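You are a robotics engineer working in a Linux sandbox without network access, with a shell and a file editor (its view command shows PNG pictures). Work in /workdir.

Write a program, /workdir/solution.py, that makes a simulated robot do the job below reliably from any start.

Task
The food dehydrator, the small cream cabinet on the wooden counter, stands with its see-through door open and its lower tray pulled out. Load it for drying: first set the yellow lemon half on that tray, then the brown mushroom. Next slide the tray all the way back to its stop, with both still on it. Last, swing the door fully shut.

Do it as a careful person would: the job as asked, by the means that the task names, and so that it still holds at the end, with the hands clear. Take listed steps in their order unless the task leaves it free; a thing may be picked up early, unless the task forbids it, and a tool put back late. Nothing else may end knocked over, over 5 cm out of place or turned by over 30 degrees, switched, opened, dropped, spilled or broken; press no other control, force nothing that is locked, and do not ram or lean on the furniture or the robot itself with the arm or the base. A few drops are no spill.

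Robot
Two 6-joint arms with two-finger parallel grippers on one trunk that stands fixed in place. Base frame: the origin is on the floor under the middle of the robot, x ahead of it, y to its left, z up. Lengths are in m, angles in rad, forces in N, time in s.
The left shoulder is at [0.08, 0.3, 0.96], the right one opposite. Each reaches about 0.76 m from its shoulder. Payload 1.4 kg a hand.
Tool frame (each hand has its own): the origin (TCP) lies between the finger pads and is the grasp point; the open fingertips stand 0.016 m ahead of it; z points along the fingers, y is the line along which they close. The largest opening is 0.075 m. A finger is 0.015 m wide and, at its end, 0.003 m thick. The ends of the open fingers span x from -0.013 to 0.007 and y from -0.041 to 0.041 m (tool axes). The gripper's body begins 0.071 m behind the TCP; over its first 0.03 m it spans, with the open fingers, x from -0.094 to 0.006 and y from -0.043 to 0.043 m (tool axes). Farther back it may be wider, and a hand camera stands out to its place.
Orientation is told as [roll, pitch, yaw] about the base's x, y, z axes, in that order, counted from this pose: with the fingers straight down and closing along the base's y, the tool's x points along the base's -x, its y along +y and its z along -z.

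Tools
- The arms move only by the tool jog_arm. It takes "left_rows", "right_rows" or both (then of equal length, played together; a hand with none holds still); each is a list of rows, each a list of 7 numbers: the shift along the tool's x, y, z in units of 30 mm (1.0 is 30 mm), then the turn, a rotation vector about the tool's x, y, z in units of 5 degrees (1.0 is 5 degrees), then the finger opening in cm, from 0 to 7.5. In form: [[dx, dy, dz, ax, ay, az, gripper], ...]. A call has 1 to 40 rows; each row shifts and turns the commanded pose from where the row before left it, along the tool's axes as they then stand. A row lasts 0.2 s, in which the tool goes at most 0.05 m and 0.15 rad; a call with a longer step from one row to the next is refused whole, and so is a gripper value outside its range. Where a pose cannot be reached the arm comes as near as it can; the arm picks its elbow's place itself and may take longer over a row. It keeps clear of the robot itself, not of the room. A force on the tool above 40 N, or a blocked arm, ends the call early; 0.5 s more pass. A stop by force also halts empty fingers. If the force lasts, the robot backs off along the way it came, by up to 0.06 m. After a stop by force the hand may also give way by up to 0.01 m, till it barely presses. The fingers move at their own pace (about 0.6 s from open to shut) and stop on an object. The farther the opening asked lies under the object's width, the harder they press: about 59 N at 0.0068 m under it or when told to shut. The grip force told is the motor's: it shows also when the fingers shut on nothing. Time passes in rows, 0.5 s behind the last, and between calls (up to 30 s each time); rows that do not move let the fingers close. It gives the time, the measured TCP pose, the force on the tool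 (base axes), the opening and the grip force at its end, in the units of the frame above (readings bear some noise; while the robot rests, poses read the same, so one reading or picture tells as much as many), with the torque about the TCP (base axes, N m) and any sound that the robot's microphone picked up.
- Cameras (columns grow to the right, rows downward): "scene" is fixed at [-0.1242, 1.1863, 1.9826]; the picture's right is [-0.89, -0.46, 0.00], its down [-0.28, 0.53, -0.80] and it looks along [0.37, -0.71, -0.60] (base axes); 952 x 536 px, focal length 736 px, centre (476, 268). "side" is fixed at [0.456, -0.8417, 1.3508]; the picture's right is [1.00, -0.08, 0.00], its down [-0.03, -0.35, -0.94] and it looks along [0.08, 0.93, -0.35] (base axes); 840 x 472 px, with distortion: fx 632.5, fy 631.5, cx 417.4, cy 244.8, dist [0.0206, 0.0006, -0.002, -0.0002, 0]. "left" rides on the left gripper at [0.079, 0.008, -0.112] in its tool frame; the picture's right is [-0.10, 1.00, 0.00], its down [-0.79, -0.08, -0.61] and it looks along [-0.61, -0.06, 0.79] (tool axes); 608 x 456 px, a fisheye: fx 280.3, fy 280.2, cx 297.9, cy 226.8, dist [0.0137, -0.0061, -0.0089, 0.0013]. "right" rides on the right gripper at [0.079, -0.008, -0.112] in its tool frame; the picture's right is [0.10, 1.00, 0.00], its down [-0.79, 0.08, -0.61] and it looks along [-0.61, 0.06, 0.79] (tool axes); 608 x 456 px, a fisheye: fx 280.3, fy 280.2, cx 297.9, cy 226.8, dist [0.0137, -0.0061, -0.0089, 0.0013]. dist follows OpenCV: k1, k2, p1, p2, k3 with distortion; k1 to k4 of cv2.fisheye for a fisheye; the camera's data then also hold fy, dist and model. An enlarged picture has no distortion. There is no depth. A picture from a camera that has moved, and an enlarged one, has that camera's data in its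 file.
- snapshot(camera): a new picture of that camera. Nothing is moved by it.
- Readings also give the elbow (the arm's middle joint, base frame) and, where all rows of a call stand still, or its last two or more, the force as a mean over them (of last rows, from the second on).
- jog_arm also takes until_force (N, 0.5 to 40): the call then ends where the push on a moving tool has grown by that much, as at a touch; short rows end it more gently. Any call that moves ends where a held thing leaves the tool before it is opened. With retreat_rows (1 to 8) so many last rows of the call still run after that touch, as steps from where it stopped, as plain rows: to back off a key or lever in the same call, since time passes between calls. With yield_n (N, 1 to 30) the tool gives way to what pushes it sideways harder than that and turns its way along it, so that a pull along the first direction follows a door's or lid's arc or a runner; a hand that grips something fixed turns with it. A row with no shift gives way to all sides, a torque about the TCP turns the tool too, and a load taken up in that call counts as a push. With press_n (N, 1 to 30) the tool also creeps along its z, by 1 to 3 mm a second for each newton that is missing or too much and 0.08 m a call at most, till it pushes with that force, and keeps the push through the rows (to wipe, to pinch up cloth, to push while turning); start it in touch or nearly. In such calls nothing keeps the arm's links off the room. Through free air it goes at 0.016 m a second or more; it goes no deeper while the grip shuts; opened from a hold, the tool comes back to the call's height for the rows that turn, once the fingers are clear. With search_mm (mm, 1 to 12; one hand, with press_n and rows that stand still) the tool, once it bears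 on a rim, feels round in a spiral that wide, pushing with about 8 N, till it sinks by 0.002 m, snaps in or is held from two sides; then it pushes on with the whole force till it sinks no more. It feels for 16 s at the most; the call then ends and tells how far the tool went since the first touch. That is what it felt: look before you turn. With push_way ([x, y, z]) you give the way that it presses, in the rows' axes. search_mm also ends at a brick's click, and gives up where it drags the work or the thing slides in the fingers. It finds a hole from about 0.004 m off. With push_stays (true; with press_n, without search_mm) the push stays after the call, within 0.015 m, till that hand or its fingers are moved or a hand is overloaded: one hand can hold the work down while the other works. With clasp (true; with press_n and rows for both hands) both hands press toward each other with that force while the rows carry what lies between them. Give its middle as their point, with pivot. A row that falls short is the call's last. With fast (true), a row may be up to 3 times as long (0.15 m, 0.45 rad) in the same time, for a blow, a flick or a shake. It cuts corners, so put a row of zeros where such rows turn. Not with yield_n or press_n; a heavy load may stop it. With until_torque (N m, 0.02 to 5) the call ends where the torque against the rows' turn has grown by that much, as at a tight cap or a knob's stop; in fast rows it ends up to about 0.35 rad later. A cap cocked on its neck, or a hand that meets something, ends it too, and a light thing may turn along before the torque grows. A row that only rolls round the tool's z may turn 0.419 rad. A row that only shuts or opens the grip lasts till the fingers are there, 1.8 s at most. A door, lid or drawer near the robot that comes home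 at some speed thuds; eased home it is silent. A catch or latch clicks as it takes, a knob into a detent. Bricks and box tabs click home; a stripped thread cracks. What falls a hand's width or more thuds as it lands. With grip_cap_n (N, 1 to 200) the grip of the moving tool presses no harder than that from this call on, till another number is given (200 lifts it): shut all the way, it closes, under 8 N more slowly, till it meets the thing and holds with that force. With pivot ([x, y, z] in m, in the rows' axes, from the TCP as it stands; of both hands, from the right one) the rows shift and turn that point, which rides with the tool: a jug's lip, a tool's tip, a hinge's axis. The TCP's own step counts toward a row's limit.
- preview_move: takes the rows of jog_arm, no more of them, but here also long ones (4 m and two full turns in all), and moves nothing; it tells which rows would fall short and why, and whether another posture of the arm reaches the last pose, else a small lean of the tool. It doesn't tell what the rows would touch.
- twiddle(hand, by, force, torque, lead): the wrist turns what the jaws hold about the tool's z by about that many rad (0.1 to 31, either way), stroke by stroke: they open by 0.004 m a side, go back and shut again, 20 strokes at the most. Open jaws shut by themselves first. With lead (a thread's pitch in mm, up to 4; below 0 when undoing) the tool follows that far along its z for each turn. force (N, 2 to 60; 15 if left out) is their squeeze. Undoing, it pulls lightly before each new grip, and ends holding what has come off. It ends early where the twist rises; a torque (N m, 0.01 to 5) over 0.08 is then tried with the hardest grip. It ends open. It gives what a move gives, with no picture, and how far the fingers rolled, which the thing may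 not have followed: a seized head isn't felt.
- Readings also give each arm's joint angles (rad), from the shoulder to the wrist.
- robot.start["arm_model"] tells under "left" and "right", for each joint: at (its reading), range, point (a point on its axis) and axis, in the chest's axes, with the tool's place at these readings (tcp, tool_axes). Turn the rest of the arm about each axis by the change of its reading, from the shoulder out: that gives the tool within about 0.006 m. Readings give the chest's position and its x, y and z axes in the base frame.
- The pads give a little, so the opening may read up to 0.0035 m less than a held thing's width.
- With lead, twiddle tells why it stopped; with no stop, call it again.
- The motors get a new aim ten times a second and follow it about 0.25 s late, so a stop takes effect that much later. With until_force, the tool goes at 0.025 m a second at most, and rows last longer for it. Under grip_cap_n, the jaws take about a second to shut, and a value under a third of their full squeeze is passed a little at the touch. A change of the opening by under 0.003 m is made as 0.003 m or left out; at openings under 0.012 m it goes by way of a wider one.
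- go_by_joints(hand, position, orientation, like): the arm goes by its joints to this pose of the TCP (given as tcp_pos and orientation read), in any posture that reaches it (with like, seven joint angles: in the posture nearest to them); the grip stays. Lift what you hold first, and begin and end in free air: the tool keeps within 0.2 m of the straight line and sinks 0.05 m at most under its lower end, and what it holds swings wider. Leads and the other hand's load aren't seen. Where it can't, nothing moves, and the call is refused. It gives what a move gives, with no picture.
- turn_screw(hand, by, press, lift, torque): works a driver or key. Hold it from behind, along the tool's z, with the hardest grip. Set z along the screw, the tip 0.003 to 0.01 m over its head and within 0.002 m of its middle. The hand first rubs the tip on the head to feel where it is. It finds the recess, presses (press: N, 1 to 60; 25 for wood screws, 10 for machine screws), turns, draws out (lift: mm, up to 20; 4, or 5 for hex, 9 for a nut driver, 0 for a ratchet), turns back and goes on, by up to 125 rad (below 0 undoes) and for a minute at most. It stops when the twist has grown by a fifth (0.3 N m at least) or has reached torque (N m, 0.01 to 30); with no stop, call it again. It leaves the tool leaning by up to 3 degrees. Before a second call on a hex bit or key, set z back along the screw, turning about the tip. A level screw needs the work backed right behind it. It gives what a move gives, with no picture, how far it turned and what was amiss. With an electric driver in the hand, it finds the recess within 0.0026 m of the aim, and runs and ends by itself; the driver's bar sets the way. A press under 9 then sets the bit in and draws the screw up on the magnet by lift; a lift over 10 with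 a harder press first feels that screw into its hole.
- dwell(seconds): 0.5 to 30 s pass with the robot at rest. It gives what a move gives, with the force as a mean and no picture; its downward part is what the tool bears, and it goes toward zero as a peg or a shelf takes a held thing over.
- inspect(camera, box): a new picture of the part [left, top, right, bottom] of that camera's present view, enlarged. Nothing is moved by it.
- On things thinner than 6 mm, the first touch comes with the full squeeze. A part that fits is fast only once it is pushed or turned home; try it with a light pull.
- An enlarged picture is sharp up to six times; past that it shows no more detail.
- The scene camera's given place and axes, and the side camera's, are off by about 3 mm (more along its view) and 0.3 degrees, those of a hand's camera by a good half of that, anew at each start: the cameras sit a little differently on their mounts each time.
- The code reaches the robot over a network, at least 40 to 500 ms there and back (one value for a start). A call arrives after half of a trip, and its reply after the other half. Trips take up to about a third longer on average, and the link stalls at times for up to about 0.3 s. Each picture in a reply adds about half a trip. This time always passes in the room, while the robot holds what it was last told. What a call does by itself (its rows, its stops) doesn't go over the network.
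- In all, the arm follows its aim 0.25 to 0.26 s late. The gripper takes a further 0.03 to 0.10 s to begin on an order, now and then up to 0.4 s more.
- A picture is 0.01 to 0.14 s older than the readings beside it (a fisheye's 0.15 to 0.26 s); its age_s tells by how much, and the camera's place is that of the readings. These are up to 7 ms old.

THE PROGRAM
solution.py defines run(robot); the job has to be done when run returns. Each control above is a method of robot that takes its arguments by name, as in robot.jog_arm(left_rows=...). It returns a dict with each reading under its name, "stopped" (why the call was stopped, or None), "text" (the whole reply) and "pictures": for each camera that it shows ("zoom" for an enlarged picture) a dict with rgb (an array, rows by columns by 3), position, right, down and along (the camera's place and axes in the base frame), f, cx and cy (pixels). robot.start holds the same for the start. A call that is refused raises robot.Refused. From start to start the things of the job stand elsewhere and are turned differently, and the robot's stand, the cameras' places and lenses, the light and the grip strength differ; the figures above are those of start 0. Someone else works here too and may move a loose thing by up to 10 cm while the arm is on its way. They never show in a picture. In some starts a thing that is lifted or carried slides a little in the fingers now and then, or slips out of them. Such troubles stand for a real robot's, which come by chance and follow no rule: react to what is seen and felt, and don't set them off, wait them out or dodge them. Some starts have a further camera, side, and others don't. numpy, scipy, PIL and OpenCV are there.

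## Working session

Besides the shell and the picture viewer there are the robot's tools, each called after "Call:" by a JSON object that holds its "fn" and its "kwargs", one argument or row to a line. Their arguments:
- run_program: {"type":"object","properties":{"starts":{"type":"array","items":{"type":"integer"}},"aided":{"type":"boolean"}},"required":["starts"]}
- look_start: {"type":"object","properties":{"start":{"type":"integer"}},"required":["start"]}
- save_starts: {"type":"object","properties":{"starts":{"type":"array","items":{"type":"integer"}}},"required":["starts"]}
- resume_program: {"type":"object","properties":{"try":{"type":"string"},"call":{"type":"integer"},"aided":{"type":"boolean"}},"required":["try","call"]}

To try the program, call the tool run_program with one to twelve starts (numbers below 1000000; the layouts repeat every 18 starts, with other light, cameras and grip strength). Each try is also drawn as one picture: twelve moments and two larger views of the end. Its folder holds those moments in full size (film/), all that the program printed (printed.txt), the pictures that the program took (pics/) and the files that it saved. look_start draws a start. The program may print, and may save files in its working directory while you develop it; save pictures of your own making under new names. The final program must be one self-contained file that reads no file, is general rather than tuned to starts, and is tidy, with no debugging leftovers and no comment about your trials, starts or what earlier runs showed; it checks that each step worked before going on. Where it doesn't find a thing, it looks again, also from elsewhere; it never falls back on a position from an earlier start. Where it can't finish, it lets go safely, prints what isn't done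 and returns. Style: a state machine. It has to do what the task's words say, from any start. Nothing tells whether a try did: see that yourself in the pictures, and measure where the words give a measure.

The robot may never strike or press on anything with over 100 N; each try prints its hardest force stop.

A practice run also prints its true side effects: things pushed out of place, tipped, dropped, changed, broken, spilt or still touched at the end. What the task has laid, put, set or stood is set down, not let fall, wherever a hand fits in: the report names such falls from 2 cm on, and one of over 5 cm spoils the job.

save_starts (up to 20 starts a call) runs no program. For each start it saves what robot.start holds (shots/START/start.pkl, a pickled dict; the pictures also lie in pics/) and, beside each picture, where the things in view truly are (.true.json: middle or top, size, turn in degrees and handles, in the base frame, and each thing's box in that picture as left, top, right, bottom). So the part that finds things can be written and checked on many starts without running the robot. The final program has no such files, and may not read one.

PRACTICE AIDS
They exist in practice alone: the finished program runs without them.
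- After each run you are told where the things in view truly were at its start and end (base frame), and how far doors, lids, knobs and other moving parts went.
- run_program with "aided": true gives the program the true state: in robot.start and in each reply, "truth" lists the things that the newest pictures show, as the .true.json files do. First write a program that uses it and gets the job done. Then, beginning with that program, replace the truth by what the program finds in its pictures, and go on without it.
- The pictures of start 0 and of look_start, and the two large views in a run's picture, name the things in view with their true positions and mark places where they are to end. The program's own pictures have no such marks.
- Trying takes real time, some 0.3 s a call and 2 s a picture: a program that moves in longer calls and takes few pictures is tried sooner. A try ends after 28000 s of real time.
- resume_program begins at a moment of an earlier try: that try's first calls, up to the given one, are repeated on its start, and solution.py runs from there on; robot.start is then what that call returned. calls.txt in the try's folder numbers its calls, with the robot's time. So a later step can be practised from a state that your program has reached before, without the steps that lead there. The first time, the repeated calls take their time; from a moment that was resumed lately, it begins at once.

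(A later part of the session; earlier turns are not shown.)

```bash
cd /workdir; mkdir -p dev; cat > dev/summ.py <<'E'
import pickle, json, glob, sys, os
import numpy as np
np.set_printoptions(precision=3,suppress=True,linewidth=200)
for s in sorted(int(x) for x in os.listdir('shots')):
    st=pickle.load(open(f'shots/{s}/start.pkl','rb'))
    th={}
    for f in glob.glob(f'shots/{s}/pics/*.true.json'):
        for t in json.load(open(f))['things']: th[t['name']]=t
    print('==',s,list(st['pictures']),st['left_tcp_pos'],st['right_tcp_pos'],st['chest position'], 'scene',st['pictures']['scene']['position'],st['pictures']['scene']['f'], st['pictures']['scene']['rgb'].shape, 'side',st['pictures'].get('side',{}).get('position'))
    for n,t in th.items():
        if 'dryer' in n: continue
        print('   ',n,{k:v for k,v in t.items() if k not in('name','box','moves','shut_open','tilt')})
E
python3 dev/summ.py
```

```text
== 0 ['scene', 'right', 'left', 'side'] [0.3067, 0.2981, 0.8849] [0.3965, -0.3013, 0.8842] [-0.0, 0.0, 0.96] scene [-0.124  1.186  1.983] 736.3 (536, 952, 3) side [ 0.456 -0.842  1.351]
    lemon half {'centre': [0.588, -0.134, 0.915], 'size': [0.058, 0.058, 0.03], 'yaw': -30.0, 'foot_top_z': [0.9, 0.93]}
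    lower dehydrator tray mesh {'top': [0.69, 0.03, 0.943], 'size': [0.22, 0.19], 'yaw': -90.0}
    mushroom {'centre': [0.684, -0.282, 0.922], 'size': [0.05, 0.05, 0.044], 'yaw': -33.0, 'foot_top_z': [0.9, 0.944]}
    lower dehydrator tray {'centre': [0.687, 0.03, 0.943], 'handles': [[0.569, 0.03, 0.948]], 'axis': [-1.0, 0.0, 0.0], 'now': 0.16}
    dehydrator door {'centre': [0.576, 0.211, 1.0], 'handles': [[0.481, 0.273, 1.0]], 'axis': [0.0, 0.0, -1.0], 'pivot': [0.713, 0.168, 0.9], 'now': 108.0}
    empty ginger ale can {'centre': [0.6, -0.396, 0.944], 'size': [0.053, 0.053, 0.088], 'yaw': -90.0, 'foot_top_z': [0.9, 0.988]}
    empty lemonade can {'centre': [0.61, -0.481, 0.944], 'size': [0.053, 0.053, 0.088], 'yaw': -90.0, 'foot_top_z': [0.9, 0.988]}
    rechargeable battery {'centre': [0.68, -0.611, 0.907], 'size': [0.013, 0.05, 0.013], 'yaw': -90.0, 'foot_top_z': [0.9, 0.913]}
== 1 ['scene', 'right', 'left', 'side'] [0.3978, 0.3006, 0.8858] [0.3972, -0.2995, 0.8848] [0.0001, -0.0001, 0.9601] scene [0.509 0.72  2.032] 736.3 (536, 952, 3) side [ 0.671 -0.791  1.349]
    lemon half {'centre': [0.698, -0.176, 0.915], 'size': [0.058, 0.058, 0.03], 'yaw': 33.0, 'foot_top_z': [0.9, 0.93]}
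    lower dehydrator tray mesh {'top': [0.74, -0.02, 0.943], 'size': [0.22, 0.19], 'yaw': -90.0}
    mushroom {'centre': [0.59, -0.198, 0.922], 'size': [0.05, 0.05, 0.044], 'yaw': 121.0, 'foot_top_z': [0.9, 0.944]}
    lower dehydrator tray {'centre': [0.737, -0.02, 0.943], 'handles': [[0.619, -0.02, 0.948]], 'axis': [-1.0, 0.0, 0.0], 'now': 0.16}
    dehydrator door {'centre': [0.626, 0.161, 1.0], 'handles': [[0.531, 0.223, 1.0]], 'axis': [0.0, 0.0, -1.0], 'pivot': [0.763, 0.118, 0.9], 'now': 108.0}
    empty ginger ale can {'centre': [0.65, -0.343, 0.944], 'size': [0.053, 0.053, 0.088], 'yaw': -90.0, 'foot_top_z': [0.9, 0.988]}
    empty lemonade can {'centre': [0.66, -0.428, 0.944], 'size': [0.053, 0.053, 0.088], 'yaw': -90.0, 'foot_top_z': [0.9, 0.988]}
    rechargeable battery {'centre': [0.73, -0.558, 0.907], 'size': [0.013, 0.05, 0.013], 'yaw': -90.0, 'foot_top_z': [0.9, 0.913]}
== 2 ['scene', 'right', 'left', 'side'] [0.3057, 0.3022, 0.8845] [0.3936, -0.2978, 0.8841] [-0.0002, 0.0001, 0.9601] scene [-0.034 -0.532  1.673] 672.3 (536, 952, 3) side [ 0.653 -0.932  1.383]
    lemon half {'centre': [0.646, -0.318, 0.915], 'size': [0.058, 0.058, 0.03], 'yaw': 23.0, 'foot_top_z': [0.9, 0.93]}
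    lower dehydrator tray mesh {'top': [0.69, 0.03, 0.943], 'size': [0.22, 0.19], 'yaw': -90.0}
    mushroom {'centre': [0.523, -0.403, 0.922], 'size': [0.05, 0.05, 0.044], 'yaw': 171.0, 'foot_top_z': [0.9, 0.944]}
    lower dehydrator tray {'centre': [0.687, 0.03, 0.943], 'handles': [[0.569, 0.03, 0.948]], 'axis': [-1.0, 0.0, 0.0], 'now': 0.16}
    dehydrator door {'centre': [0.576, 0.211, 1.0], 'handles': [[0.481, 0.273, 1.0]], 'axis': [0.0, 0.0, -1.0], 'pivot': [0.713, 0.168, 0.9], 'now': 108.0}
    empty ginger ale can {'centre': [0.6, -0.475, 0.944], 'size': [0.053, 0.053, 0.088], 'yaw': -90.0, 'foot_top_z': [0.9, 0.988]}
    empty lemonade can {'centre': [0.61, -0.56, 0.944], 'size': [0.053, 0.053, 0.088], 'yaw': -90.0, 'foot_top_z': [0.9, 0.988]}
== 3 ['scene', 'right', 'left', 'side'] [0.3977, 0.3002, 0.8852] [0.3966, -0.3006, 0.8844] [-0.0001, 0.0001, 0.96] scene [-0.087  1.13   2.039] 736.3 (536, 952, 3) side [ 0.543 -1.148  1.468]
    lemon half {'centre': [0.551, -0.16, 0.915], 'size': [0.058, 0.058, 0.03], 'yaw': -25.0, 'foot_top_z': [0.9, 0.93]}
    lower dehydrator tray mesh {'top': [0.69, -0.02, 0.943], 'size': [0.22, 0.19], 'yaw': -90.0}
    mushroom {'centre': [0.526, -0.287, 0.922], 'size': [0.05, 0.05, 0.044], 'yaw': 159.0, 'foot_top_z': [0.9, 0.944]}
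    lower dehydrator tray {'centre': [0.687, -0.02, 0.943], 'handles': [[0.569, -0.02, 0.948]], 'axis': [-1.0, 0.0, 0.0], 'now': 0.16}
    dehydrator door {'centre': [0.576, 0.161, 1.0], 'handles': [[0.481, 0.223, 1.0]], 'axis': [0.0, 0.0, -1.0], 'pivot': [0.713, 0.118, 0.9], 'now': 108.0}
    empty ginger ale can {'centre': [0.6, -0.347, 0.944], 'size': [0.053, 0.053, 0.088], 'yaw': -90.0, 'foot_top_z': [0.9, 0.988]}
    empty lemonade can {'centre': [0.61, -0.432, 0.944], 'size': [0.053, 0.053, 0.088], 'yaw': -90.0, 'foot_top_z': [0.9, 0.988]}
    rechargeable battery {'centre': [0.68, -0.642, 0.907], 'size': [0.013, 0.05, 0.013], 'yaw': -72.0, 'foot_top_z': [0.9, 0.913]}
    dehydrator dial {'centre': [0.709, -0.11, 1.13], 'handles': [[0.703, -0.11, 1.13]], 'axis': [1.0, 0.0, 0.0], 'pivot': [0.72, -0.11, 1.13], 'now': 0.0}
== 4 ['scene', 'right', 'left', 'side'] [0.3069, 0.3001, 0.8852] [0.3938, -0.2995, 0.8841] [0.0, -0.0002, 0.9599] scene [0.047 0.62  2.032] 736.3 (536, 952, 3) side [ 0.492 -0.846  1.367]
    lemon half {'centre': [0.58, -0.27, 0.915], 'size': [0.058, 0.058, 0.03], 'yaw': -115.0, 'foot_top_z': [0.9, 0.93]}
    lower dehydrator tray mesh {'top': [0.69, 0.03, 0.943], 'size': [0.22, 0.19], 'yaw': -90.0}
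    mushroom {'centre': [0.684, -0.286, 0.922], 'size': [0.05, 0.05, 0.044], 'yaw': -48.0, 'foot_top_z': [0.9, 0.944]}
    lower dehydrator tray {'centre': [0.687, 0.03, 0.943], 'handles': [[0.569, 0.03, 0.948]], 'axis': [-1.0, 0.0, 0.0], 'now': 0.16}
    dehydrator door {'centre': [0.576, 0.211, 1.0], 'handles': [[0.481, 0.273, 1.0]], 'axis': [0.0, 0.0, -1.0], 'pivot': [0.713, 0.168, 0.9], 'now': 108.0}
    empty ginger ale can {'centre': [0.6, -0.47, 0.944], 'size': [0.053, 0.053, 0.088], 'yaw': -90.0, 'foot_top_z': [0.9, 0.988]}
    empty lemonade can {'centre': [0.61, -0.555, 0.944], 'size': [0.053, 0.053, 0.088], 'yaw': -90.0, 'foot_top_z': [0.9, 0.988]}
== 5 ['scene', 'right', 'left', 'side'] [0.3059, 0.2979, 0.8847] [0.3972, -0.303, 0.8843] [0.0001, -0.0001, 0.9599] scene [0.028 1.252 2.07 ] 736.3 (536, 952, 3) side [ 0.477 -0.811  1.361]
    lemon half {'centre': [0.616, -0.079, 0.915], 'size': [0.058, 0.058, 0.03], 'yaw': 55.0, 'foot_top_z': [0.9, 0.93]}
    lower dehydrator tray mesh {'top': [0.69, 0.13, 0.943], 'size': [0.22, 0.19], 'yaw': -90.0}
    mushroom {'centre': [0.568, -0.248, 0.922], 'size': [0.05, 0.05, 0.044], 'yaw': 50.0, 'foot_top_z': [0.9, 0.944]}
    lower dehydrator tray {'centre': [0.687, 0.13, 0.943], 'handles': [[0.569, 0.13, 0.948]], 'axis': [-1.0, 0.0, 0.0], 'now': 0.16}
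    dehydrator door {'centre': [0.576, 0.311, 1.0], 'handles': [[0.481, 0.373, 1.0]], 'axis': [0.0, 0.0, -1.0], 'pivot': [0.713, 0.268, 0.9], 'now': 108.0}
    empty ginger ale can {'centre': [0.6, -0.335, 0.944], 'size': [0.053, 0.053, 0.088], 'yaw': -90.0, 'foot_top_z': [0.9, 0.988]}
    empty lemonade can {'centre': [0.61, -0.42, 0.944], 'size': [0.053, 0.053, 0.088], 'yaw': -90.0, 'foot_top_z': [0.9, 0.988]}
    rechargeable battery {'centre': [0.68, -0.63, 0.907], 'size': [0.013, 0.05, 0.013], 'yaw': -72.0, 'foot_top_z': [0.9, 0.913]}
== 6 ['scene', 'right', 'left', 'side'] [0.4967, 0.3013, 0.8888] [0.3975, -0.3007, 0.8848] [-0.0002, 0.0002, 0.9598] scene [0.316 0.627 1.674] 605.2 (536, 952, 3) side [ 0.771 -0.859  1.237]
    lemon half {'centre': [0.535, -0.222, 0.915], 'size': [0.058, 0.058, 0.03], 'yaw': 136.0, 'foot_top_z': [0.9, 0.93]}
    lower dehydrator tray mesh {'top': [0.64, 0.03, 0.943], 'size': [0.22, 0.19], 'yaw': -90.0}
    mushroom {'centre': [0.597, -0.33, 0.922], 'size': [0.05, 0.05, 0.044], 'yaw': 122.0, 'foot_top_z': [0.9, 0.944]}
    lower dehydrator tray {'centre': [0.637, 0.03, 0.943], 'handles': [[0.519, 0.03, 0.948]], 'axis': [-1.0, 0.0, 0.0], 'now': 0.16}
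    dehydrator door {'centre': [0.526, 0.211, 1.0], 'handles': [[0.431, 0.273, 1.0]], 'axis': [0.0, 0.0, -1.0], 'pivot': [0.663, 0.168, 0.9], 'now': 108.0}
    empty ginger ale can {'centre': [0.55, -0.477, 0.944], 'size': [0.053, 0.053, 0.088], 'yaw': -90.0, 'foot_top_z': [0.9, 0.988]}
    empty lemonade can {'centre': [0.56, -0.562, 0.944], 'size': [0.053, 0.053, 0.088], 'yaw': -90.0, 'foot_top_z': [0.9, 0.988]}
    upper dehydrator tray {'centre': [0.797, 0.03, 1.018], 'handles': [[0.679, 0.03, 1.023]], 'axis': [-1.0, 0.0, 0.0], 'now': 0.0}
    dehydrator dial {'centre': [0.659, -0.06, 1.13], 'handles': [[0.653, -0.06, 1.13]], 'axis': [1.0, 0.0, 0.0], 'pivot': [0.67, -0.06, 1.13], 'now': 0.0}
== 7 ['scene', 'right', 'left', 'side'] [0.3977, 0.301, 0.8855] [0.3973, -0.3028, 0.8844] [-0.0001, -0.0001, 0.9598] scene [ 0.12  -0.642  1.723] 547.5 (536, 952, 3) side [ 0.537 -0.973  1.405]
    lemon half {'centre': [0.628, -0.33, 0.915], 'size': [0.058, 0.058, 0.03], 'yaw': 144.0, 'foot_top_z': [0.9, 0.93]}
    lower dehydrator tray mesh {'top': [0.69, -0.07, 0.943], 'size': [0.22, 0.19], 'yaw': -90.0}
    mushroom {'centre': [0.531, -0.491, 0.922], 'size': [0.05, 0.05, 0.044], 'yaw': 59.0, 'foot_top_z': [0.9, 0.944]}
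    lower dehydrator tray {'centre': [0.687, -0.07, 0.943], 'handles': [[0.569, -0.07, 0.948]], 'axis': [-1.0, 0.0, 0.0], 'now': 0.16}
    dehydrator door {'centre': [0.576, 0.111, 1.0], 'handles': [[0.481, 0.173, 1.0]], 'axis': [0.0, 0.0, -1.0], 'pivot': [0.713, 0.068, 0.9], 'now': 108.0}
    empty ginger ale can {'centre': [0.6, -0.6, 0.944], 'size': [0.053, 0.053, 0.088], 'yaw': -90.0, 'foot_top_z': [0.9, 0.988]}
    dehydrator dial {'centre': [0.709, -0.16, 1.13], 'handles': [[0.703, -0.16, 1.13]], 'axis': [1.0, 0.0, 0.0], 'pivot': [0.72, -0.16, 1.13], 'now': 0.0}
    empty lemonade can {'centre': [0.61, -0.685, 0.944], 'size': [0.053, 0.053, 0.088], 'yaw': -90.0, 'foot_top_z': [0.9, 0.988]}
== 8 ['scene', 'right', 'left', 'side'] [0.3972, 0.2972, 0.8853] [0.3972, -0.301, 0.8845] [0.0, -0.0001, 0.96] scene [0.456 0.557 1.713] 736.3 (536, 952, 3) side [ 0.677 -0.794  1.39 ]
    lemon half {'centre': [0.58, -0.085, 0.915], 'size': [0.058, 0.058, 0.03], 'yaw': -12.0, 'foot_top_z': [0.9, 0.93]}
    lower dehydrator tray mesh {'top': [0.69, -0.02, 0.943], 'size': [0.22, 0.19], 'yaw': -90.0}
    mushroom {'centre': [0.531, -0.296, 0.922], 'size': [0.05, 0.05, 0.044], 'yaw': -106.0, 'foot_top_z': [0.9, 0.944]}
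    lower dehydrator tray {'centre': [0.687, -0.02, 0.943], 'handles': [[0.569, -0.02, 0.948]], 'axis': [-1.0, 0.0, 0.0], 'now': 0.16}
    dehydrator door {'centre': [0.576, 0.161, 1.0], 'handles': [[0.481, 0.223, 1.0]], 'axis': [0.0, 0.0, -1.0], 'pivot': [0.713, 0.118, 0.9], 'now': 108.0}
    empty ginger ale can {'centre': [0.545, -0.385, 0.944], 'size': [0.053, 0.053, 0.088], 'yaw': -90.0, 'foot_top_z': [0.9, 0.988]}
    empty lemonade can {'centre': [0.555, -0.47, 0.944], 'size': [0.053, 0.053, 0.088], 'yaw': -90.0, 'foot_top_z': [0.9, 0.988]}
    rechargeable battery {'centre': [0.625, -0.68, 0.907], 'size': [0.013, 0.05, 0.013], 'yaw': -72.0, 'foot_top_z': [0.9, 0.913]}
    dehydrator dial {'centre': [0.709, -0.11, 1.13], 'handles': [[0.703, -0.11, 1.13]], 'axis': [1.0, 0.0, 0.0], 'pivot': [0.72, -0.11, 1.13], 'now': 0.0}
== 9 ['scene', 'right', 'left', 'side'] [0.3003, 0.2462, 0.8848] [0.3059, -0.3, 0.8844] [0.0001, 0.0002, 0.96] scene [0.505 0.637 1.724] 659.2 (536, 952, 3) side [ 0.388 -0.902  1.356]
    lemon half {'centre': [0.624, -0.323, 0.915], 'size': [0.058, 0.058, 0.03], 'yaw': 114.0, 'foot_top_z': [0.9, 0.93]}
    lower dehydrator tray mesh {'top': [0.64, 0.08, 0.943], 'size': [0.22, 0.19], 'yaw': -90.0}
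    mushroom {'centre': [0.478, -0.344, 0.922], 'size': [0.05, 0.05, 0.044], 'yaw': 34.0, 'foot_top_z': [0.9, 0.944]}
    lower dehydrator tray {'centre': [0.637, 0.08, 0.943], 'handles': [[0.519, 0.08, 0.948]], 'axis': [-1.0, 0.0, 0.0], 'now': 0.16}
    dehydrator door {'centre': [0.526, 0.261, 1.0], 'handles': [[0.431, 0.323, 1.0]], 'axis': [0.0, 0.0, -1.0], 'pivot': [0.663, 0.218, 0.9], 'now': 108.0}
    empty ginger ale can {'centre': [0.55, -0.428, 0.944], 'size': [0.053, 0.053, 0.088], 'yaw': -90.0, 'foot_top_z': [0.9, 0.988]}
    empty lemonade can {'centre': [0.56, -0.513, 0.944], 'size': [0.053, 0.053, 0.088], 'yaw': -90.0, 'foot_top_z': [0.9, 0.988]}
== 10 ['scene', 'right', 'left', 'side'] [0.4987, 0.3039, 0.886] [0.3984, -0.2977, 0.8841] [-0.0001, -0.0, 0.96] scene [0.111 0.474 1.742] 614.6 (536, 952, 3) side [ 0.585 -0.905  1.331]
    lemon half {'centre': [0.527, -0.264, 0.915], 'size': [0.058, 0.058, 0.03], 'yaw': -121.0, 'foot_top_z': [0.9, 0.93]}
    lower dehydrator tray mesh {'top': [0.64, 0.03, 0.943], 'size': [0.22, 0.19], 'yaw': -90.0}
    mushroom {'centre': [0.629, -0.352, 0.922], 'size': [0.05, 0.05, 0.044], 'yaw': 41.0, 'foot_top_z': [0.9, 0.944]}
    lower dehydrator tray {'centre': [0.637, 0.03, 0.943], 'handles': [[0.519, 0.03, 0.948]], 'axis': [-1.0, 0.0, 0.0], 'now': 0.16}
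    dehydrator door {'centre': [0.526, 0.211, 1.0], 'handles': [[0.431, 0.273, 1.0]], 'axis': [0.0, 0.0, -1.0], 'pivot': [0.663, 0.168, 0.9], 'now': 108.0}
    empty ginger ale can {'centre': [0.55, -0.454, 0.944], 'size': [0.053, 0.053, 0.088], 'yaw': -90.0, 'foot_top_z': [0.9, 0.988]}
    empty lemonade can {'centre': [0.56, -0.539, 0.944], 'size': [0.053, 0.053, 0.088], 'yaw': -90.0, 'foot_top_z': [0.9, 0.988]}
    upper dehydrator tray {'centre': [0.797, 0.03, 1.018], 'handles': [[0.679, 0.03, 1.023]], 'axis': [-1.0, 0.0, 0.0], 'now': 0.0}
    dehydrator dial {'centre': [0.659, -0.06, 1.13], 'handles': [[0.653, -0.06, 1.13]], 'axis': [1.0, 0.0, 0.0], 'pivot': [0.67, -0.06, 1.13], 'now': 0.0}
    rechargeable battery {'centre': [0.63, -0.669, 0.907], 'size': [0.013, 0.05, 0.013], 'yaw': -90.0, 'foot_top_z': [0.9, 0.913]}
    face cloth {'centre': [0.752, 0.673, 0.857], 'corners': [[0.847, 0.767, 0.857], [0.653, 0.767, 0.857], [0.653, 0.571, 0.856], [0.847, 0.573, 0.858]], 'top_z': 0.859, 'own_corners': [[0.653, 0.571, 0.856], [0.847, 0.573, 0.858], [0.847, 0.767, 0.857], [0.653, 0.767, 0.857]], 'lies_open': 1.0}
== 11 ['scene', 'right', 'left', 'side'] [0.396, 0.301, 0.8916] [0.3989, -0.3008, 0.8849] [-0.0, 0.0001, 0.9603] scene [0.079 0.439 1.69 ] 671.4 (536, 952, 3) side [ 0.691 -0.76   1.361]
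    lemon half {'centre': [0.5, -0.08, 0.915], 'size': [0.058, 0.058, 0.03], 'yaw': 65.0, 'foot_top_z': [0.9, 0.93]}
    lower dehydrator tray mesh {'top': [0.64, -0.02, 0.943], 'size': [0.22, 0.19], 'yaw': -90.0}
    mushroom {'centre': [0.587, -0.176, 0.922], 'size': [0.05, 0.05, 0.044], 'yaw': 76.0, 'foot_top_z': [0.9, 0.944]}
    lower dehydrator tray {'centre': [0.637, -0.02, 0.943], 'handles': [[0.519, -0.02, 0.948]], 'axis': [-1.0, 0.0, 0.0], 'now': 0.16}
    dehydrator door {'centre': [0.526, 0.161, 1.0], 'handles': [[0.431, 0.223, 1.0]], 'axis': [0.0, 0.0, -1.0], 'pivot': [0.663, 0.118, 0.9], 'now': 108.0}
    empty ginger ale can {'centre': [0.55, -0.279, 0.944], 'size': [0.053, 0.053, 0.088], 'yaw': -90.0, 'foot_top_z': [0.9, 0.988]}
    empty lemonade can {'centre': [0.56, -0.364, 0.944], 'size': [0.053, 0.053, 0.088], 'yaw': -90.0, 'foot_top_z': [0.9, 0.988]}
    rechargeable battery {'centre': [0.642, -0.614, 0.907], 'size': [0.013, 0.05, 0.013], 'yaw': -63.0, 'foot_top_z': [0.9, 0.913]}
    dehydrator dial {'centre': [0.659, -0.11, 1.13], 'handles': [[0.653, -0.11, 1.13]], 'axis': [1.0, 0.0, 0.0], 'pivot': [0.67, -0.11, 1.13], 'now': 0.0}
    empty tonic can {'centre': [0.54, -0.694, 0.944], 'size': [0.053, 0.053, 0.088], 'yaw': 0.0, 'foot_top_z': [0.9, 0.988]}
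== 12 ['scene', 'right', 'left', 'side'] [0.3069, 0.3002, 0.885] [0.3975, -0.2977, 0.8841] [-0.0001, -0.0, 0.9601] scene [0.515 0.748 2.056] 736.3 (536, 952, 3) side [ 0.695 -0.879  1.254]
    lemon half {'centre': [0.553, -0.293, 0.915], 'size': [0.058, 0.058, 0.03], 'yaw': -136.0, 'foot_top_z': [0.9, 0.93]}
    lower dehydrator tray mesh {'top': [0.69, 0.03, 0.943], 'size': [0.22, 0.19], 'yaw': -90.0}
    mushroom {'centre': [0.683, -0.318, 0.922], 'size': [0.05, 0.05, 0.044], 'yaw': 95.0, 'foot_top_z': [0.9, 0.944]}
    lower dehydrator tray {'centre': [0.687, 0.03, 0.943], 'handles': [[0.569, 0.03, 0.948]], 'axis': [-1.0, 0.0, 0.0], 'now': 0.16}
    dehydrator door {'centre': [0.576, 0.211, 1.0], 'handles': [[0.481, 0.273, 1.0]], 'axis': [0.0, 0.0, -1.0], 'pivot': [0.713, 0.168, 0.9], 'now': 108.0}
    empty ginger ale can {'centre': [0.6, -0.49, 0.944], 'size': [0.053, 0.053, 0.088], 'yaw': -90.0, 'foot_top_z': [0.9, 0.988]}
    empty lemonade can {'centre': [0.61, -0.575, 0.944], 'size': [0.053, 0.053, 0.088], 'yaw': -90.0, 'foot_top_z': [0.9, 0.988]}
== 13 ['scene', 'right', 'left', 'side'] [0.2977, 0.2435, 0.8884] [0.3973, -0.3008, 0.8841] [-0.0001, 0.0001, 0.9601] scene [0.187 0.678 1.604] 736.3 (536, 952, 3) side [ 0.809 -0.842  1.25 ]
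    lemon half {'centre': [0.608, -0.196, 0.915], 'size': [0.058, 0.058, 0.03], 'yaw': 4.0, 'foot_top_z': [0.9, 0.93]}
    lower dehydrator tray mesh {'top': [0.64, 0.08, 0.943], 'size': [0.22, 0.19], 'yaw': -90.0}
    mushroom {'centre': [0.621, -0.325, 0.922], 'size': [0.05, 0.05, 0.044], 'yaw': 159.0, 'foot_top_z': [0.9, 0.944]}
    lower dehydrator tray {'centre': [0.637, 0.08, 0.943], 'handles': [[0.519, 0.08, 0.948]], 'axis': [-1.0, 0.0, 0.0], 'now': 0.16}
    dehydrator door {'centre': [0.526, 0.261, 1.0], 'handles': [[0.431, 0.323, 1.0]], 'axis': [0.0, 0.0, -1.0], 'pivot': [0.663, 0.218, 0.9], 'now': 108.0}
    empty ginger ale can {'centre': [0.55, -0.401, 0.944], 'size': [0.053, 0.053, 0.088], 'yaw': -90.0, 'foot_top_z': [0.9, 0.988]}
    empty lemonade can {'centre': [0.56, -0.486, 0.944], 'size': [0.053, 0.053, 0.088], 'yaw': -90.0, 'foot_top_z': [0.9, 0.988]}
    rechargeable battery {'centre': [0.642, -0.656, 0.907], 'size': [0.013, 0.05, 0.013], 'yaw': -81.0, 'foot_top_z': [0.9, 0.913]}
== 14 ['scene', 'right', 'left', 'side'] [0.3077, 0.298, 0.8855] [0.3128, -0.5512, 0.8868] [-0.0001, -0.0, 0.9602] scene [0.182 0.424 1.815] 538.5 (536, 952, 3) side [ 0.431 -1.011  1.475]
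    lemon half {'centre': [0.534, -0.305, 0.915], 'size': [0.058, 0.058, 0.03], 'yaw': -155.0, 'foot_top_z': [0.9, 0.93]}
    lower dehydrator tray mesh {'top': [0.69, 0.03, 0.943], 'size': [0.22, 0.19], 'yaw': -90.0}
    mushroom {'centre': [0.653, -0.359, 0.922], 'size': [0.05, 0.05, 0.044], 'yaw': -173.0, 'foot_top_z': [0.9, 0.944]}
    lower dehydrator tray {'centre': [0.687, 0.03, 0.943], 'handles': [[0.569, 0.03, 0.948]], 'axis': [-1.0, 0.0, 0.0], 'now': 0.16}
    dehydrator door {'centre': [0.576, 0.211, 1.0], 'handles': [[0.481, 0.273, 1.0]], 'axis': [0.0, 0.0, -1.0], 'pivot': [0.713, 0.168, 0.9], 'now': 108.0}
    empty ginger ale can {'centre': [0.6, -0.486, 0.944], 'size': [0.053, 0.053, 0.088], 'yaw': -90.0, 'foot_top_z': [0.9, 0.988]}
    empty lemonade can {'centre': [0.61, -0.571, 0.944], 'size': [0.053, 0.053, 0.088], 'yaw': -90.0, 'foot_top_z': [0.9, 0.988]}
    rechargeable battery {'centre': [0.68, -0.781, 0.907], 'size': [0.013, 0.05, 0.013], 'yaw': -72.0, 'foot_top_z': [0.9, 0.913]}
== 15 ['scene', 'right', 'left', 'side'] [0.306, 0.2999, 0.8847] [0.396, -0.2969, 0.884] [0.0, 0.0001, 0.96] scene [0.078 0.504 1.649] 540.6 (536, 952, 3) side [ 0.511 -0.861  1.339]
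    lemon half {'centre': [0.683, -0.169, 0.915], 'size': [0.058, 0.058, 0.03], 'yaw': -145.0, 'foot_top_z': [0.9, 0.93]}
    lower dehydrator tray mesh {'top': [0.69, 0.03, 0.943], 'size': [0.22, 0.19], 'yaw': -90.0}
    mushroom {'centre': [0.649, -0.305, 0.922], 'size': [0.05, 0.05, 0.044], 'yaw': -5.0, 'foot_top_z': [0.9, 0.944]}
    lower dehydrator tray {'centre': [0.687, 0.03, 0.943], 'handles': [[0.569, 0.03, 0.948]], 'axis': [-1.0, 0.0, 0.0], 'now': 0.16}
    dehydrator door {'centre': [0.576, 0.211, 1.0], 'handles': [[0.481, 0.273, 1.0]], 'axis': [0.0, 0.0, -1.0], 'pivot': [0.713, 0.168, 0.9], 'now': 108.0}
    empty ginger ale can {'centre': [0.6, -0.387, 0.944], 'size': [0.053, 0.053, 0.088], 'yaw': -90.0, 'foot_top_z': [0.9, 0.988]}
    empty lemonade can {'centre': [0.61, -0.472, 0.944], 'size': [0.053, 0.053, 0.088], 'yaw': -90.0, 'foot_top_z': [0.9, 0.988]}
    rechargeable battery {'centre': [0.68, -0.602, 0.907], 'size': [0.013, 0.05, 0.013], 'yaw': -90.0, 'foot_top_z': [0.9, 0.913]}
== 16 ['scene', 'right', 'left', 'side'] [0.3976, 0.2974, 0.8847] [0.3971, -0.3032, 0.884] [0.0, 0.0002, 0.9601] scene [0.443 0.641 1.622] 736.3 (536, 952, 3) side [ 0.666 -0.89   1.4  ]
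    lemon half {'centre': [0.594, -0.238, 0.915], 'size': [0.058, 0.058, 0.03], 'yaw': -14.0, 'foot_top_z': [0.9, 0.93]}
    lower dehydrator tray mesh {'top': [0.74, -0.02, 0.943], 'size': [0.22, 0.19], 'yaw': -90.0}
    mushroom {'centre': [0.624, -0.394, 0.922], 'size': [0.05, 0.05, 0.044], 'yaw': -92.0, 'foot_top_z': [0.9, 0.944]}
    lower dehydrator tray {'centre': [0.737, -0.02, 0.943], 'handles': [[0.619, -0.02, 0.948]], 'axis': [-1.0, 0.0, 0.0], 'now': 0.16}
    dehydrator door {'centre': [0.626, 0.161, 1.0], 'handles': [[0.531, 0.223, 1.0]], 'axis': [0.0, 0.0, -1.0], 'pivot': [0.763, 0.118, 0.9], 'now': 108.0}
    empty ginger ale can {'centre': [0.65, -0.522, 0.944], 'size': [0.053, 0.053, 0.088], 'yaw': -90.0, 'foot_top_z': [0.9, 0.988]}
    empty lemonade can {'centre': [0.66, -0.607, 0.944], 'size': [0.053, 0.053, 0.088], 'yaw': -90.0, 'foot_top_z': [0.9, 0.988]}
== 17 ['scene', 'right', 'left', 'side'] [0.3963, 0.2974, 0.8855] [0.3983, -0.3009, 0.884] [-0.0001, -0.0, 0.9601] scene [0.486 0.633 1.652] 736.3 (536, 952, 3) side [ 0.69  -1.024  1.34 ]
    lemon half {'centre': [0.64, -0.279, 0.915], 'size': [0.058, 0.058, 0.03], 'yaw': -176.0, 'foot_top_z': [0.9, 0.93]}
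    lower dehydrator tray mesh {'top': [0.69, -0.02, 0.943], 'size': [0.22, 0.19], 'yaw': -90.0}
    mushroom {'centre': [0.681, -0.519, 0.922], 'size': [0.05, 0.05, 0.044], 'yaw': -163.0, 'foot_top_z': [0.9, 0.944]}
    lower dehydrator tray {'centre': [0.687, -0.02, 0.943], 'handles': [[0.569, -0.02, 0.948]], 'axis': [-1.0, 0.0, 0.0], 'now': 0.16}
    dehydrator door {'centre': [0.576, 0.161, 1.0], 'handles': [[0.481, 0.223, 1.0]], 'axis': [0.0, 0.0, -1.0], 'pivot': [0.713, 0.118, 0.9], 'now': 108.0}
    empty ginger ale can {'centre': [0.6, -0.553, 0.944], 'size': [0.053, 0.053, 0.088], 'yaw': -90.0, 'foot_top_z': [0.9, 0.988]}
    empty lemonade can {'centre': [0.61, -0.638, 0.944], 'size': [0.053, 0.053, 0.088], 'yaw': -90.0, 'foot_top_z': [0.9, 0.988]}
    dehydrator dial {'centre': [0.709, -0.11, 1.13], 'handles': [[0.703, -0.11, 1.13]], 'axis': [1.0, 0.0, 0.0], 'pivot': [0.72, -0.11, 1.13], 'now': 0.0}
```

```bash
cd /workdir; cat > dev/mont.py <<'E'
import pickle, cv2, numpy as np
for cam in ['scene','side']:
  for part in range(3):
    ims=[]
    for s in range(part*6,part*6+6):
        st=pickle.load(open(f'shots/{s}/start.pkl','rb'))
        im=st['pictures'][cam]['rgb'][:,:,::-1].copy() if cam in st['pictures'] else np.zeros((472,840,3),np.uint8)
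        im=cv2.resize(im,(952,536))
        cv2.putText(im,str(s),(10,30),0,1,(0,0,255),2)
        ims.append(im)
    cv2.imwrite(f'dev/m_{cam}{part}.png',np.vstack([np.hstack(ims[i:i+2]) for i in (0,2,4)]))
E
python3 dev/mont.py
```

```text
(no output)
```

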